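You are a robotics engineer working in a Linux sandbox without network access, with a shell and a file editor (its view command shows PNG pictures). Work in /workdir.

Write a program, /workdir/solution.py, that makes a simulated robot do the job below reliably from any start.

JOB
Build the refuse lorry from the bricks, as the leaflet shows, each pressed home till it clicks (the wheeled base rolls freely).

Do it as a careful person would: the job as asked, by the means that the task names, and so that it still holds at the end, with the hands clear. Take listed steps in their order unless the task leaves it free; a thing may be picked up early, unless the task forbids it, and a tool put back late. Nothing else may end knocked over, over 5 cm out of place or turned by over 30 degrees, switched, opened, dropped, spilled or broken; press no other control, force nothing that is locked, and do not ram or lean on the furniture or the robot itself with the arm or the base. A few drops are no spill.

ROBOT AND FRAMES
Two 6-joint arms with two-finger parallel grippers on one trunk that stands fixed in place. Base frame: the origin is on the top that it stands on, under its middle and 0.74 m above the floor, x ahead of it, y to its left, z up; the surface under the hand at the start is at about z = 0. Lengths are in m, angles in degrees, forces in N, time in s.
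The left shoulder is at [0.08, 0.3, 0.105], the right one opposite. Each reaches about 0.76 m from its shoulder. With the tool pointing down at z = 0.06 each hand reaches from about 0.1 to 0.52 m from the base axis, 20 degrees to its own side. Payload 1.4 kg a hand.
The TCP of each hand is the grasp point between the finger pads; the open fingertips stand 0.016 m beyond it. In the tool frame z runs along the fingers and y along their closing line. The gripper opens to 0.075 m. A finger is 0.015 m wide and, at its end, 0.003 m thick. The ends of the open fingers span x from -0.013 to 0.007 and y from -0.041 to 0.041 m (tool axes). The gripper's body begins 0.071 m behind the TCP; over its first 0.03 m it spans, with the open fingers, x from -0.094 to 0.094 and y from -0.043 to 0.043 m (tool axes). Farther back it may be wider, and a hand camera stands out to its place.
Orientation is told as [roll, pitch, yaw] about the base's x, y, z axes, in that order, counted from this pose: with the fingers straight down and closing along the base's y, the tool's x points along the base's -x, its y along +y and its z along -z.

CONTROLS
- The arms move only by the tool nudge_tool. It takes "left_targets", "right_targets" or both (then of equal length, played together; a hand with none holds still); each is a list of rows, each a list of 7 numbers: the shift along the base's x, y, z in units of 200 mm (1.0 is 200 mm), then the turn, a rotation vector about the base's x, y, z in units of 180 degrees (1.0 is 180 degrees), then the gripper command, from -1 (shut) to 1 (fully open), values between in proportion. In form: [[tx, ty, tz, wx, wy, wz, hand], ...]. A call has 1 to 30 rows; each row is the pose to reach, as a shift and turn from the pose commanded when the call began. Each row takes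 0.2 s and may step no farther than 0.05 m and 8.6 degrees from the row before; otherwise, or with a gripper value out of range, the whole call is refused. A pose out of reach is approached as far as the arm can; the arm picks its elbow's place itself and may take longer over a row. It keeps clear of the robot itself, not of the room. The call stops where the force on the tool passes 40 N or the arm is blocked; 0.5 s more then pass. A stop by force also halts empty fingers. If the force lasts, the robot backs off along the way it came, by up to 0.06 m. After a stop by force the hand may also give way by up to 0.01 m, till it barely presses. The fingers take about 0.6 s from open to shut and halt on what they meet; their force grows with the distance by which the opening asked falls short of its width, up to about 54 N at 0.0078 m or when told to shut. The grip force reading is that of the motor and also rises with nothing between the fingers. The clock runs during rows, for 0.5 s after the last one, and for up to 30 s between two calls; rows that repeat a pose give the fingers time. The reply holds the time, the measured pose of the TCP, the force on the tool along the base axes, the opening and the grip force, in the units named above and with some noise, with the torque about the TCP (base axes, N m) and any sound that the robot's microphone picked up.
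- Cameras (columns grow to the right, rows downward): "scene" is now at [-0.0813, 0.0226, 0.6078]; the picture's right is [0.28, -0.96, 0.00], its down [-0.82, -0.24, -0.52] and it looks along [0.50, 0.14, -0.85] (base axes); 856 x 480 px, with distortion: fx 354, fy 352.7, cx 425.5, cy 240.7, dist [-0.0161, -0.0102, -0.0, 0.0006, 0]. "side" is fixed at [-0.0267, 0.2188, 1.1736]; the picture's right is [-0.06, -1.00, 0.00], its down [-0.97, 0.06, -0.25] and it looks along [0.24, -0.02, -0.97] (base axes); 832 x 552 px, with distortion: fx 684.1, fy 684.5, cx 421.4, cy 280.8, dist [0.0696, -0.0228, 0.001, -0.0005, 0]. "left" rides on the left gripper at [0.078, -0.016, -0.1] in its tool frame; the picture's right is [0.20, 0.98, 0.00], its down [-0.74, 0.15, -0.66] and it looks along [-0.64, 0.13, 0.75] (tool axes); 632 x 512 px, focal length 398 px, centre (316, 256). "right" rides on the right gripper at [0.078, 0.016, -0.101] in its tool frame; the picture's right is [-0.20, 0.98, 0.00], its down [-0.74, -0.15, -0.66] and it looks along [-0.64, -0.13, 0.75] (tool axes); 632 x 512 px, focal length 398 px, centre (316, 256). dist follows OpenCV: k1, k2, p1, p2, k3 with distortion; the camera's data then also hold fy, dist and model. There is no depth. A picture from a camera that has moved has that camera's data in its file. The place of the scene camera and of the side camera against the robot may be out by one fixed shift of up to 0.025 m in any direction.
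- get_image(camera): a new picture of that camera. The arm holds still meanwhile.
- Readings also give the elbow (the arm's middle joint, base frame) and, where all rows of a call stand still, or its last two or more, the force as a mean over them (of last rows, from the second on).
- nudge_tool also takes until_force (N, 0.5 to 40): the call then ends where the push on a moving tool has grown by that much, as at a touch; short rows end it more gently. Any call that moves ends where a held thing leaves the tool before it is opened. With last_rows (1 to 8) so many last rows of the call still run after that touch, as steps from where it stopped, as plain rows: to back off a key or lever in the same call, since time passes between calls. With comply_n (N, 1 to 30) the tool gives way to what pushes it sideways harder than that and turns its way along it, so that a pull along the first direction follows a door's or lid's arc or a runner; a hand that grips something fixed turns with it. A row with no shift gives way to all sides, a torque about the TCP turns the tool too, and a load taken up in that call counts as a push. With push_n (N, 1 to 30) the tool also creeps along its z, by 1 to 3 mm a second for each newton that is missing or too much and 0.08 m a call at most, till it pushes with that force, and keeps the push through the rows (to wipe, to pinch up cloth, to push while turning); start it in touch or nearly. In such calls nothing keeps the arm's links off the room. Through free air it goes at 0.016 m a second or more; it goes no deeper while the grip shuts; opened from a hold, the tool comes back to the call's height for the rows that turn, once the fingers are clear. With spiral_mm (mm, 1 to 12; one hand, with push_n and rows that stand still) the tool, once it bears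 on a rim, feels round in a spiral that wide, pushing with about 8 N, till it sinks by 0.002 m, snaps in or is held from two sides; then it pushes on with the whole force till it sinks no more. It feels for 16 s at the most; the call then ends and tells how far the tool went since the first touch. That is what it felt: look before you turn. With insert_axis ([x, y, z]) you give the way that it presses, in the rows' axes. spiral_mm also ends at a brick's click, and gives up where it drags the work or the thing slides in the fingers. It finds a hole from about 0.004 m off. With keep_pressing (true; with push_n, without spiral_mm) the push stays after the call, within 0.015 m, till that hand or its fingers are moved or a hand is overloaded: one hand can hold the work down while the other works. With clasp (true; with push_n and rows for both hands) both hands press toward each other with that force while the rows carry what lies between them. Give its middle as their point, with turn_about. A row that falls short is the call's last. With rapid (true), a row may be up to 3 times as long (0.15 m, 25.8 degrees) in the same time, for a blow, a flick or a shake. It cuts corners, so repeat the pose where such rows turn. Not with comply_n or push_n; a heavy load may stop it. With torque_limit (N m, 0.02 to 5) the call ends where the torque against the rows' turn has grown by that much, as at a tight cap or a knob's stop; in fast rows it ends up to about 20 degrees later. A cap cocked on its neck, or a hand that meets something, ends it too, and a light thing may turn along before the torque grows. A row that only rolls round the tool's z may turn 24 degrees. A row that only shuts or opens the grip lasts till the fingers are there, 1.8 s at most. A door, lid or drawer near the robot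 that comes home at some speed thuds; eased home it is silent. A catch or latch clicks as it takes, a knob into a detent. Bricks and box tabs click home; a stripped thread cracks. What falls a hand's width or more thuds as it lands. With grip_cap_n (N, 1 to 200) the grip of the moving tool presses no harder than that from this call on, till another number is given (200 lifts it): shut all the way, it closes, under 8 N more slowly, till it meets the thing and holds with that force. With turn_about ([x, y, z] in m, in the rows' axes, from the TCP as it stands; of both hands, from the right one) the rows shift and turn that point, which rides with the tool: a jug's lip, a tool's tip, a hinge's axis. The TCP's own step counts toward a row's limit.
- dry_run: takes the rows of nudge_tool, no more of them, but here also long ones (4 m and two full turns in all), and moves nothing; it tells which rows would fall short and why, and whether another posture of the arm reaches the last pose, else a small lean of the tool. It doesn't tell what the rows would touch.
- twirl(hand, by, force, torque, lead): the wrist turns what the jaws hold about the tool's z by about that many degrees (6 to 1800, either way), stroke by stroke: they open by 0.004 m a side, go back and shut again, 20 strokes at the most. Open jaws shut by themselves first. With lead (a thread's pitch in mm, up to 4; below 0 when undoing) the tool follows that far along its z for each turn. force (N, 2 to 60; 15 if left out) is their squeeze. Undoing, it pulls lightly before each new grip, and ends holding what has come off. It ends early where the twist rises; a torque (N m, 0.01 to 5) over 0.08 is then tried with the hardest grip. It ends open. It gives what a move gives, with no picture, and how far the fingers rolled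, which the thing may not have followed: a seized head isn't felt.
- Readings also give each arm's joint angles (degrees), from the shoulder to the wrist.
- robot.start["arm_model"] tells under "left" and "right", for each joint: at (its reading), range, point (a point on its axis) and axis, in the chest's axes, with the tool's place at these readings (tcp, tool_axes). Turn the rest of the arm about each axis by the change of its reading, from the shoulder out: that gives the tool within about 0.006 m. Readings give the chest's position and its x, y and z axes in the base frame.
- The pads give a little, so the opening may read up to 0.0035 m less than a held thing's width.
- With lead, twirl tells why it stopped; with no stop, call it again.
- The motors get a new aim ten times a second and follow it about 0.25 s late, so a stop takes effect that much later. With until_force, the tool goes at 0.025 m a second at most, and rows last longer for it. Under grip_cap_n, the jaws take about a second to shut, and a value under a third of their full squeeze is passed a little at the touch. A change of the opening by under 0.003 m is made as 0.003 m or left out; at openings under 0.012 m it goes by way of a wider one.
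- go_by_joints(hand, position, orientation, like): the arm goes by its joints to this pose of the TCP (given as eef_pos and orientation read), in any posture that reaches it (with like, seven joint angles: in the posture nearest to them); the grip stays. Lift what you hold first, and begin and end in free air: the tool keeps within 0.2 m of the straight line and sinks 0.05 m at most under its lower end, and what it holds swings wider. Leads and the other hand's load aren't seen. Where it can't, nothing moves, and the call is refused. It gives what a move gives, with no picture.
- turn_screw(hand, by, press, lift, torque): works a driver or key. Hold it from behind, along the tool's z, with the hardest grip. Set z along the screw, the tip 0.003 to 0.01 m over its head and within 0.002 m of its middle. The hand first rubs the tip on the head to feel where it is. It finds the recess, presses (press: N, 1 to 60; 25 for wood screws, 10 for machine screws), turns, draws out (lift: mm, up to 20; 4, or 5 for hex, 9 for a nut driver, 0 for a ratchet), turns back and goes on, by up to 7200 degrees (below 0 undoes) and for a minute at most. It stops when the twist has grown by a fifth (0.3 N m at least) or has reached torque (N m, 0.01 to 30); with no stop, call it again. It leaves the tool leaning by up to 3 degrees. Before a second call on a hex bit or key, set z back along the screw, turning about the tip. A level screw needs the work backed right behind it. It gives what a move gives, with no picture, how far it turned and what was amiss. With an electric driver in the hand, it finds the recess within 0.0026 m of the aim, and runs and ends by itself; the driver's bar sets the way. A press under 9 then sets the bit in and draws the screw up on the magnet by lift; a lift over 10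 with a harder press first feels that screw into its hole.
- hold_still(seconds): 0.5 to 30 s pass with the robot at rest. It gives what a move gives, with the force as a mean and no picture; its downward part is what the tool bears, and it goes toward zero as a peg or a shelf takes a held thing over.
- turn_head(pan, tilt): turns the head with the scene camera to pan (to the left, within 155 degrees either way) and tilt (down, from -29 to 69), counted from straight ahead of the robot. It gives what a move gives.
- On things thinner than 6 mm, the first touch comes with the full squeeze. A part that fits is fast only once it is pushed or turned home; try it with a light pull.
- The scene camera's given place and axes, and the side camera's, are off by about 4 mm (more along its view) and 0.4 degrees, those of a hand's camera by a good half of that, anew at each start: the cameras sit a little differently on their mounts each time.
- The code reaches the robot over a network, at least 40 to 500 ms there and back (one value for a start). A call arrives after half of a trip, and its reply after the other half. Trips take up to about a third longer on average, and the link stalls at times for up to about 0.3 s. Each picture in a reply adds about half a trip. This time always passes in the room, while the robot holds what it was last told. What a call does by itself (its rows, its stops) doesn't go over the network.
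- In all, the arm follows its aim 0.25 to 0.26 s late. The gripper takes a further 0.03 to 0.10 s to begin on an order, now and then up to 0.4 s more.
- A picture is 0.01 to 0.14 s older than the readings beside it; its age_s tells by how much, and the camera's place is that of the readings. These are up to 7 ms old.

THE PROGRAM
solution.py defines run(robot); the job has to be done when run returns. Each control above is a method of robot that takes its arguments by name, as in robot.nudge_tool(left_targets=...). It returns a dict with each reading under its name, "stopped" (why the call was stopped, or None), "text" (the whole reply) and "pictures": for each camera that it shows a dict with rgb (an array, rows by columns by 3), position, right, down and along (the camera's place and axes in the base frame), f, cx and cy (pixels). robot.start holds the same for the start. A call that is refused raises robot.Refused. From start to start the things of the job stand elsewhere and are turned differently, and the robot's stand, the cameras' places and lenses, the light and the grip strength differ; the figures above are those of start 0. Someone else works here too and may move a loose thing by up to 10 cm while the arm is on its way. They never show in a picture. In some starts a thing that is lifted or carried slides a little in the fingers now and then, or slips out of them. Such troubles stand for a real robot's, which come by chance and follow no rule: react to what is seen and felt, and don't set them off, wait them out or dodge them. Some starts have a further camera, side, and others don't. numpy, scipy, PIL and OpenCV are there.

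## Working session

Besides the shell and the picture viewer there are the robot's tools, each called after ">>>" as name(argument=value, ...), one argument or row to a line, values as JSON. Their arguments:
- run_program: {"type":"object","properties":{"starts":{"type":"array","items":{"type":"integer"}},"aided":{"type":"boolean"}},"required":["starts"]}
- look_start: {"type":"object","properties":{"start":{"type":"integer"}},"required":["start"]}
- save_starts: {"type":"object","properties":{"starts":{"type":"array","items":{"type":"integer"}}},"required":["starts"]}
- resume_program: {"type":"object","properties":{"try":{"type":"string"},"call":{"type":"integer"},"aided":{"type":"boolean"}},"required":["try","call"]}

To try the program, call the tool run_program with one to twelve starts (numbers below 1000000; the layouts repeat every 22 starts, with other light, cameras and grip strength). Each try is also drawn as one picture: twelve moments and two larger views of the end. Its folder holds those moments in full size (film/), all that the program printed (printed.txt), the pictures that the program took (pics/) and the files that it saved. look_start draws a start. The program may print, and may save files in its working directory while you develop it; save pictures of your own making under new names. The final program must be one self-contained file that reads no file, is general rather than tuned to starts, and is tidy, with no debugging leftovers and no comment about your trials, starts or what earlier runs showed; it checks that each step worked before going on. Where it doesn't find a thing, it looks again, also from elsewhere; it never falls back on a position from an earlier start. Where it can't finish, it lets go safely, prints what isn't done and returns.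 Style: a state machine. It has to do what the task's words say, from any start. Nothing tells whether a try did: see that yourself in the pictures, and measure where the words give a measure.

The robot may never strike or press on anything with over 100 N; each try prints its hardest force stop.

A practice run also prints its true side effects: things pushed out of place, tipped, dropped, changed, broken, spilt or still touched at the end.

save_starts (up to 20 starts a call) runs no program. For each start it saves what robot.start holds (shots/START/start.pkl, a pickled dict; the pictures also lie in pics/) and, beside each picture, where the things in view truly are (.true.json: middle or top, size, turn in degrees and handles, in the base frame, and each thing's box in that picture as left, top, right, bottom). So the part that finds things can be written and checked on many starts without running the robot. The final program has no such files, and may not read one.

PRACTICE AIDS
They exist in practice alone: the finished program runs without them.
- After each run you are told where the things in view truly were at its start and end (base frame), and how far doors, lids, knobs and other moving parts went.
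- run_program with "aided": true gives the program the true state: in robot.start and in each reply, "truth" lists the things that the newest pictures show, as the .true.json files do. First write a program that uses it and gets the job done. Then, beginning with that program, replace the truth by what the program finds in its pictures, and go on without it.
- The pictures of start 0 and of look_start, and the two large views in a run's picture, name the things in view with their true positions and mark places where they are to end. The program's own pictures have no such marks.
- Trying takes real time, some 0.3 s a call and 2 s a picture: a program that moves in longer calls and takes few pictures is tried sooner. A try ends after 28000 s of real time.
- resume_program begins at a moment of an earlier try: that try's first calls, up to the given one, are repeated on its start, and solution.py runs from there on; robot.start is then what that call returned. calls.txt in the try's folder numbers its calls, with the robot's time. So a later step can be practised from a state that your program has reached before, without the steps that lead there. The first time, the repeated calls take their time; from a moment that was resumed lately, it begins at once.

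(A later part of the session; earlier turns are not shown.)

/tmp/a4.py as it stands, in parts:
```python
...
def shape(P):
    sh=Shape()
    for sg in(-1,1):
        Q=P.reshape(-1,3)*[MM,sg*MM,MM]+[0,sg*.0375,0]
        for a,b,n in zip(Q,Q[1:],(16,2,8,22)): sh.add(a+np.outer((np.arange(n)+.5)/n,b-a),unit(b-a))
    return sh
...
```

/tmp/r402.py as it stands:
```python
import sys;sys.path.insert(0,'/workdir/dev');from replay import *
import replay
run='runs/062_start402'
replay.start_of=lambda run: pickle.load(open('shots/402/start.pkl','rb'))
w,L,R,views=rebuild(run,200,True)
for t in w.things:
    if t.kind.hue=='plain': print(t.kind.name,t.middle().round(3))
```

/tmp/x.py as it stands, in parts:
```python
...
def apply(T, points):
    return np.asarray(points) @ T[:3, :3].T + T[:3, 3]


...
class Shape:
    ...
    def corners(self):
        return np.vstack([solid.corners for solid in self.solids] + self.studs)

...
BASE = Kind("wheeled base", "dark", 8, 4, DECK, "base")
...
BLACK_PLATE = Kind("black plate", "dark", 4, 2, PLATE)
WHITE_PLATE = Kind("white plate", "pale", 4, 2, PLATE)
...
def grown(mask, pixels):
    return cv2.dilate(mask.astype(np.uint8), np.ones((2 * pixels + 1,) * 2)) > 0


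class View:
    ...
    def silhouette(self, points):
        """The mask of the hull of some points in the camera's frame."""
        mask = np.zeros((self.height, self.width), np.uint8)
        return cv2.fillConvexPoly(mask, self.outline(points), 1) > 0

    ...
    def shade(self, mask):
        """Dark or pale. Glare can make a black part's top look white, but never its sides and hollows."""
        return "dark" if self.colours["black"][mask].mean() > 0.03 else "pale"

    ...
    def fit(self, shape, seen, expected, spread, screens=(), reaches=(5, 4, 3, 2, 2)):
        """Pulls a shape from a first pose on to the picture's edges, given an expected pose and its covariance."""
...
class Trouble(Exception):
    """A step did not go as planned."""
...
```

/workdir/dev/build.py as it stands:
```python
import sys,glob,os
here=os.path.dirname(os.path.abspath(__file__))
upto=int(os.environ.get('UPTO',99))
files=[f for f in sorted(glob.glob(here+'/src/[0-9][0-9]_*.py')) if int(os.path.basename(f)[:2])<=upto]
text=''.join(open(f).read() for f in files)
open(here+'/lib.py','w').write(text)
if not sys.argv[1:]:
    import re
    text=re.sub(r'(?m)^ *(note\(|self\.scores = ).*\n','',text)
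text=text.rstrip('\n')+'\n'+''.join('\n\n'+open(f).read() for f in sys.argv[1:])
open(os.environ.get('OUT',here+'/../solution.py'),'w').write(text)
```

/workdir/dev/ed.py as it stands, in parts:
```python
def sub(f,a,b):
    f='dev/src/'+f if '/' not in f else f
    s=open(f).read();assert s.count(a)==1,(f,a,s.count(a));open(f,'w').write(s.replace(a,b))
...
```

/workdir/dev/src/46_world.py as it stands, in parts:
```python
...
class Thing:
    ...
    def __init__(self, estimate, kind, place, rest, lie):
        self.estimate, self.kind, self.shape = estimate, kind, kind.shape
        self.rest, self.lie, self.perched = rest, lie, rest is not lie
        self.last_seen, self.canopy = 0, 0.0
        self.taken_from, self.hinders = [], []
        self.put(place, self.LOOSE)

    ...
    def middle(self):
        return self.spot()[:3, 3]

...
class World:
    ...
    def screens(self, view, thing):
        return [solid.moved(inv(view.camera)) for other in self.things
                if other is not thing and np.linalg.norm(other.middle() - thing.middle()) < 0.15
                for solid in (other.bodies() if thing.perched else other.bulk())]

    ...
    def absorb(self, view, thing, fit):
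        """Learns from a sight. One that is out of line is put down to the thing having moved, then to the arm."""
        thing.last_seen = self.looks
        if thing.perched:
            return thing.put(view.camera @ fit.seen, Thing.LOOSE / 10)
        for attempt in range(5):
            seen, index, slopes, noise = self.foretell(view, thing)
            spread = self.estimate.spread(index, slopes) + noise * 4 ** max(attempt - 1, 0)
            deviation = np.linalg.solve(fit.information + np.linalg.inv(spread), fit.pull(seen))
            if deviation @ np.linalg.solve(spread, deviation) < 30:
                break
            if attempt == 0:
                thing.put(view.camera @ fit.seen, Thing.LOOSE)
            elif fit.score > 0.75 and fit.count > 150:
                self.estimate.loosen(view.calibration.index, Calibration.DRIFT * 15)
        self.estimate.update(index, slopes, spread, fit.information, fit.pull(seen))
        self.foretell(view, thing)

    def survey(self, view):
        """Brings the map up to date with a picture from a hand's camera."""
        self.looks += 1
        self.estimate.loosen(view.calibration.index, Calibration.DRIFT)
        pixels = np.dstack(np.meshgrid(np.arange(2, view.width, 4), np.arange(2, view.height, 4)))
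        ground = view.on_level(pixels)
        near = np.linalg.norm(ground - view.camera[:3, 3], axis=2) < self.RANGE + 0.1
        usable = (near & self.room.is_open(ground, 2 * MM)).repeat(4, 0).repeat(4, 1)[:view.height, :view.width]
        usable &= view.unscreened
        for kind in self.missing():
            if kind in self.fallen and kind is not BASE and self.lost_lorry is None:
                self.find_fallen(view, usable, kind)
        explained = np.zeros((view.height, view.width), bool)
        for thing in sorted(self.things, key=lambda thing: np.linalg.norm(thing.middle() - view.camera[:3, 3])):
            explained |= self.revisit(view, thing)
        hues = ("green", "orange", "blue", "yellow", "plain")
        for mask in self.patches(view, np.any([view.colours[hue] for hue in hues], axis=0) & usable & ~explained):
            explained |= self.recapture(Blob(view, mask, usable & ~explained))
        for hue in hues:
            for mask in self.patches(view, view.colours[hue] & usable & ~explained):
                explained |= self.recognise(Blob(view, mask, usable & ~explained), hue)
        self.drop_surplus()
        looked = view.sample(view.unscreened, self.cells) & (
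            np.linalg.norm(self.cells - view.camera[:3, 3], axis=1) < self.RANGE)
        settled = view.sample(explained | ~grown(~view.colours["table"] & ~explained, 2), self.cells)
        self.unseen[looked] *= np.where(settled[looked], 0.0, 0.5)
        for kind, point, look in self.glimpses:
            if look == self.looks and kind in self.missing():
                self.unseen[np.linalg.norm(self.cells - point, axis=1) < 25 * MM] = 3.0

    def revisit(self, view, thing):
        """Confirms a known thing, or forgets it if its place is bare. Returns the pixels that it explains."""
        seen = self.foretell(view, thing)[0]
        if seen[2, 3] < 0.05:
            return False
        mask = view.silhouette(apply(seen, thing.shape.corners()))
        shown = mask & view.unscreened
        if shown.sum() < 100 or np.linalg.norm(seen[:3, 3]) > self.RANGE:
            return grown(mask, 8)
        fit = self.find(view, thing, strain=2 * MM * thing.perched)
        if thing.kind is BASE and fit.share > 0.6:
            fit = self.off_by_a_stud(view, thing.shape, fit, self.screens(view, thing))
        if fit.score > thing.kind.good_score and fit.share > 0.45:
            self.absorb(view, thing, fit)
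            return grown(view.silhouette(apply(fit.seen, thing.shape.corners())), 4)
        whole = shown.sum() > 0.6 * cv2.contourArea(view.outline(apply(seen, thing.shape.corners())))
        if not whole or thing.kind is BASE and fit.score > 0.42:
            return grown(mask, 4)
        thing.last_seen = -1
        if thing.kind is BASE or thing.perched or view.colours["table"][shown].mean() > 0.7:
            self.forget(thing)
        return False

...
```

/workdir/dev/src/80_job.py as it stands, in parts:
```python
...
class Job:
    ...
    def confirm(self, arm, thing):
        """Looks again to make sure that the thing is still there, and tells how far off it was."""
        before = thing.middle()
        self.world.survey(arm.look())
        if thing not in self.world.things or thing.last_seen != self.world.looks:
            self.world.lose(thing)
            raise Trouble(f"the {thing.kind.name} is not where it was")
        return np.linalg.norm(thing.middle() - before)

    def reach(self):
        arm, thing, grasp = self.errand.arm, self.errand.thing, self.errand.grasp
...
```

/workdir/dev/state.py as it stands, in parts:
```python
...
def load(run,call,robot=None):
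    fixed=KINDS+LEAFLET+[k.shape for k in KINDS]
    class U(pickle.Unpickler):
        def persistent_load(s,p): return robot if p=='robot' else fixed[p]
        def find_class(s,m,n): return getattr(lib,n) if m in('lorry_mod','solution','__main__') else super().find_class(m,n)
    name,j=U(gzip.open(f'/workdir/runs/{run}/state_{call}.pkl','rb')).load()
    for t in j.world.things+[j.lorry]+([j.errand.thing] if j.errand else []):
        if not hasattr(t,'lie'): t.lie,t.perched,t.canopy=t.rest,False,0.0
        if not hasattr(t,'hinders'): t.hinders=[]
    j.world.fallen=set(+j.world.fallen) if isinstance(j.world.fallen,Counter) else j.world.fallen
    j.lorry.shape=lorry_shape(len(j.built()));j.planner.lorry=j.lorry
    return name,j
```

View /workdir/dev/t.png

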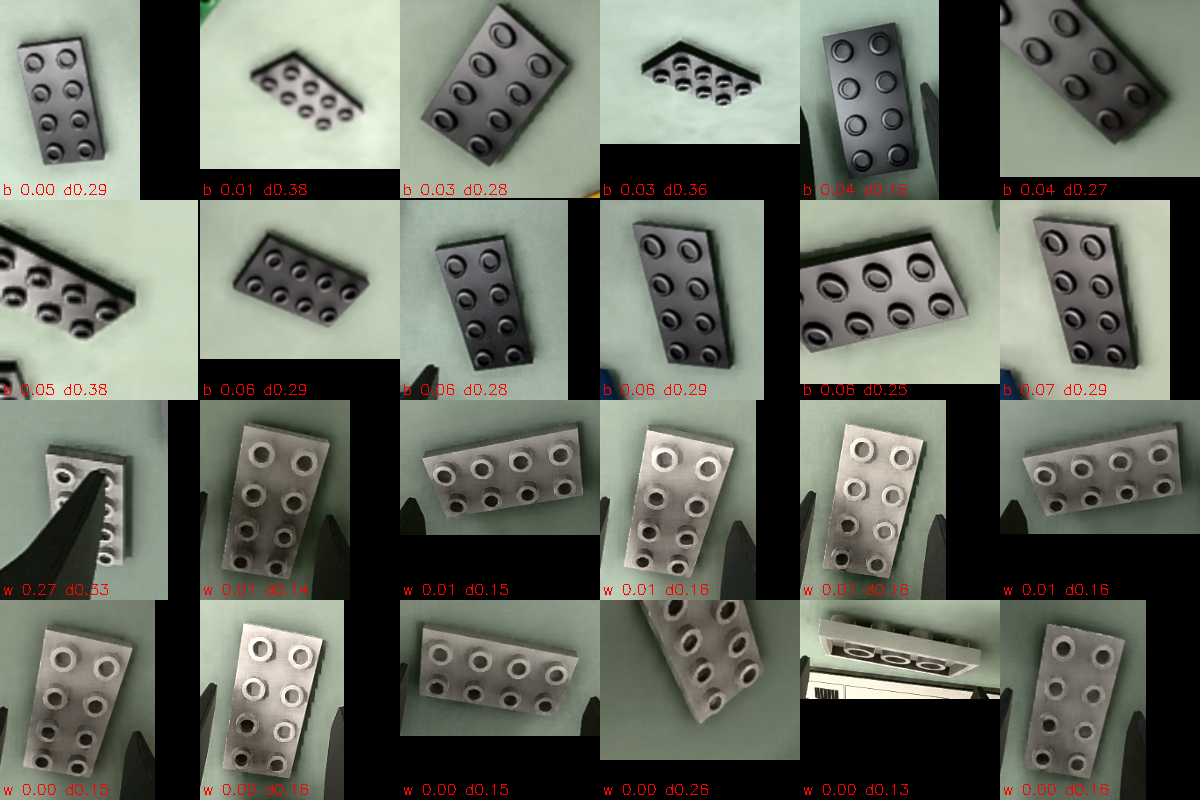

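```bash
cd /workdir && grep -n "lies\|\.lie\b\|\.rest is\| is .*rest" dev/src/*.py | grep -v '"""' | cut -c1-170; grep -n "lru_cache" -A1 dev/src/*.py | grep def; sed -n 160,166p dev/src/20_parts.py; sed -n 182,204p dev/src/70_plans.py
```

```text
dev/src/20_parts.py:130:    def lies(self):
dev/src/20_parts.py:146:        return max(itertools.product(places, self.lies), key=lambda pair: pair[0][2, :3] @ pair[1][2, :3])
dev/src/46_world.py:8:    A part that has fallen on to other things is perched; lie is then how it would rest on the bare table.
dev/src/46_world.py:15:        self.rest, self.lie, self.perched = rest, lie, rest is not lie
dev/src/46_world.py:45:        place, self.lie = self.kind.nearest_lie(place)
dev/src/46_world.py:46:        self.rest, self.perched, self.canopy = self.lie, False, 0.0
dev/src/46_world.py:140:        starts = [start(kind.lies[i % 2 * chance.integers(len(kind.lies))], 36 * DEG * (i % 5 > 0))
dev/src/46_world.py:341:                   for kind in kinds for rest in (kind.lies if kind in self.fallen else kind.lies[:1])]
dev/src/46_world.py:392:            fits = [self.guess(blob, kind.shape, lie, kind.turns(lie)) for lie in kind.lies]
dev/src/70_plans.py:28:    kind, lie, found = thing.kind, thing.lie, []
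dev/src/70_plans.py:58:    target = 0.0 if lean < 100 * DEG else 45 * DEG if thing.kind is SLOPE and thing.rest[2, 1] > 0.1 else 90 * DEG
dev/src/80_job.py:293:            raise Trouble(f"something lies under the {thing.kind.name}")
dev/src/80_job.py:296:        if grasp.rest is thing.rest:
dev/src/20_parts.py-220-def lorry_shape(count):
BEACON = Kind("yellow round brick", "yellow", 2, 2, BRICK, "round")
YELLOW_TILE = Kind("yellow tile", "yellow", 2, 2, PLATE, "tile")
KINDS = [BASE, GREEN, SLOPE, BLACK_PLATE, WHITE_PLATE, WINDOW, ORANGE, ORANGE_SLIM, ORANGE_PLATE,
         GREY_TILE, BLUE, BEACON, YELLOW_TILE]


class Slot:
    def first_errand(self, things, *choices):
        """The first errand that one of these ways finds for one of these things: at ease, or else in cramped room."""
        for ways in choices:
            for wary, way, thing in itertools.product((World.WARY, 0.0), ways, things):
                self.world.wary = wary
                errand = way(thing)
                if errand is not None:
                    return errand
        return None

    def fetch(self, things):
        """The next errand on the way to having one of these parts in the builder's hand; or None."""
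        things = sorted(things, key=lambda thing: np.linalg.norm(thing.middle() - self.lorry.middle()))
        return self.first_errand(things, (self.pick, self.ferry), (self.put_aside,), (self.drag,), (self.make_room,))

    def pick(self, thing):
        if not thing.upright():
            return self.carry(thing, [self.builder], next_grasps(thing), False)
        return next((Errand(self.builder, thing, grasp)
                     for grasp in self.usable(self.builder, thing, next_grasps(thing))), None)

    def ferry(self, thing):
        return self.carry(thing, self.arms_for(thing), grasps(thing), True)
```

```bash
cd /workdir && export OMP_NUM_THREADS=1 && python3 - <<'E'
import sys
sys.path.insert(0,'dev')
from ed import sub
sub('46_world.py','        self.last_seen, self.canopy = 0, 0.0\n','        self.last_seen, self.canopy, self.darkness = 0, 0.0, 0\n')
sub('46_world.py','''        thing.last_seen = self.looks
        if thing.perched:
''','''        thing.last_seen = self.looks
        if thing.kind in (BLACK_PLATE, WHITE_PLATE) and self.stock[BLACK_PLATE]:
            self.weigh_shade(view, thing, fit)
        if thing.perched:
''')
sub('46_world.py','''    def survey(self, view):
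''','''    def weigh_shade(self, view, thing, fit):
        """Only shade tells black plates from white ones. Every sight votes on it with the pixels that it shows."""
        shown = view.unscreened & ~grown(~view.silhouette(apply(fit.seen, thing.shape.corners())), 1)
        for solid in self.screens(view, thing):
            if solid.corners[:, 2].min() > 0.03:
                shown &= ~view.silhouette(solid.corners)
        if shown.any():
            thing.darkness += shown.sum() * (1 if view.shade(shown) == "dark" else -1)
        if thing.darkness:
            thing.kind = BLACK_PLATE if thing.darkness > 0 else WHITE_PLATE

    def survey(self, view):
''')
sub('46_world.py','''        self.absorb(view, thing, fit)
        self.things = [other for other in self.things if other.kind is BASE or other.perched
                       or np.linalg.norm(other.middle() - thing.middle()) > 0.025]
        self.things.append(thing)
''','''        same = [other for other in self.things if other.kind is not BASE and not other.perched
                and np.linalg.norm(other.middle() - thing.middle()) < 0.025]
        thing.darkness = sum(other.darkness for other in same)
        self.things = [other for other in self.things if other not in same] + [thing]
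        self.absorb(view, thing, fit)
''')
sub('80_job.py','''        """Looks again to make sure that the thing is still there, and tells how far off it was."""
        before = thing.middle()
''','''        """Looks again to make sure that the thing is there and is what it seemed, and tells how far off it was."""
        before, kind = thing.middle(), thing.kind
''')
sub('80_job.py','''            raise Trouble(f"the {thing.kind.name} is not where it was")
        return np''','''            raise Trouble(f"the {thing.kind.name} is not where it was")
        if thing.kind is not kind:
            raise Trouble(f"what seemed a {kind.name} is a {thing.kind.name}")
        return np''')
E
sed -i "s/        if not hasattr(t,'hinders'): t.hinders=\[\]/&\n        if not hasattr(t,'darkness'): t.darkness=0/" dev/state.py
OUT=/tmp/x.py python3 dev/build.py; sed -i "s/print(t.kind.name,t.middle().round(3))/print(t.kind.name,t.middle().round(3),t.darkness)/; s/run,200/run,80/" /tmp/r402.py; python3 /tmp/r402.py | grep -i "plate" | cut -c1-220
```

```text
10 left [ 60.   6.   2. -12.   1.   1.] + ['green 2x4 brick', 'green 2x4 brick', 'white plate'] - []
12 left [-19.   5.   5. -12. -11.  33.] + ['orange plate', 'orange 1x4 brick', 'wheeled base'] - []
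14 left [ 48.  -4.  11. -12.  10.  87.] + ['green 2x4 brick', 'orange 1x4 brick', 'white plate'] - []
19 left [-48.  -5.  12. -12. -11. -87.] + ['green sloped brick', 'black plate'] - []
47 right [  3.  -3.  11. -12.  10.  87.] + ['green 2x4 brick', 'black plate'] - []
58 left [ -21.   -4.   23.  -24.  -17. -101.] + ['black plate'] - ['black plate']
white plate [0.15 0.59 0.  ] -13258
white plate [0.12 0.43 0.  ] -7118
black plate [ 0.32 -0.24  0.  ] 4051
black plate [ 0.25 -0.01  0.  ] 4757
```

```bash
cd /workdir && python3 dev/build.py dev/debug.py && python3 -m py_compile solution.py && cp -r dev/src dev/src_063
```

```text
(no output)
```

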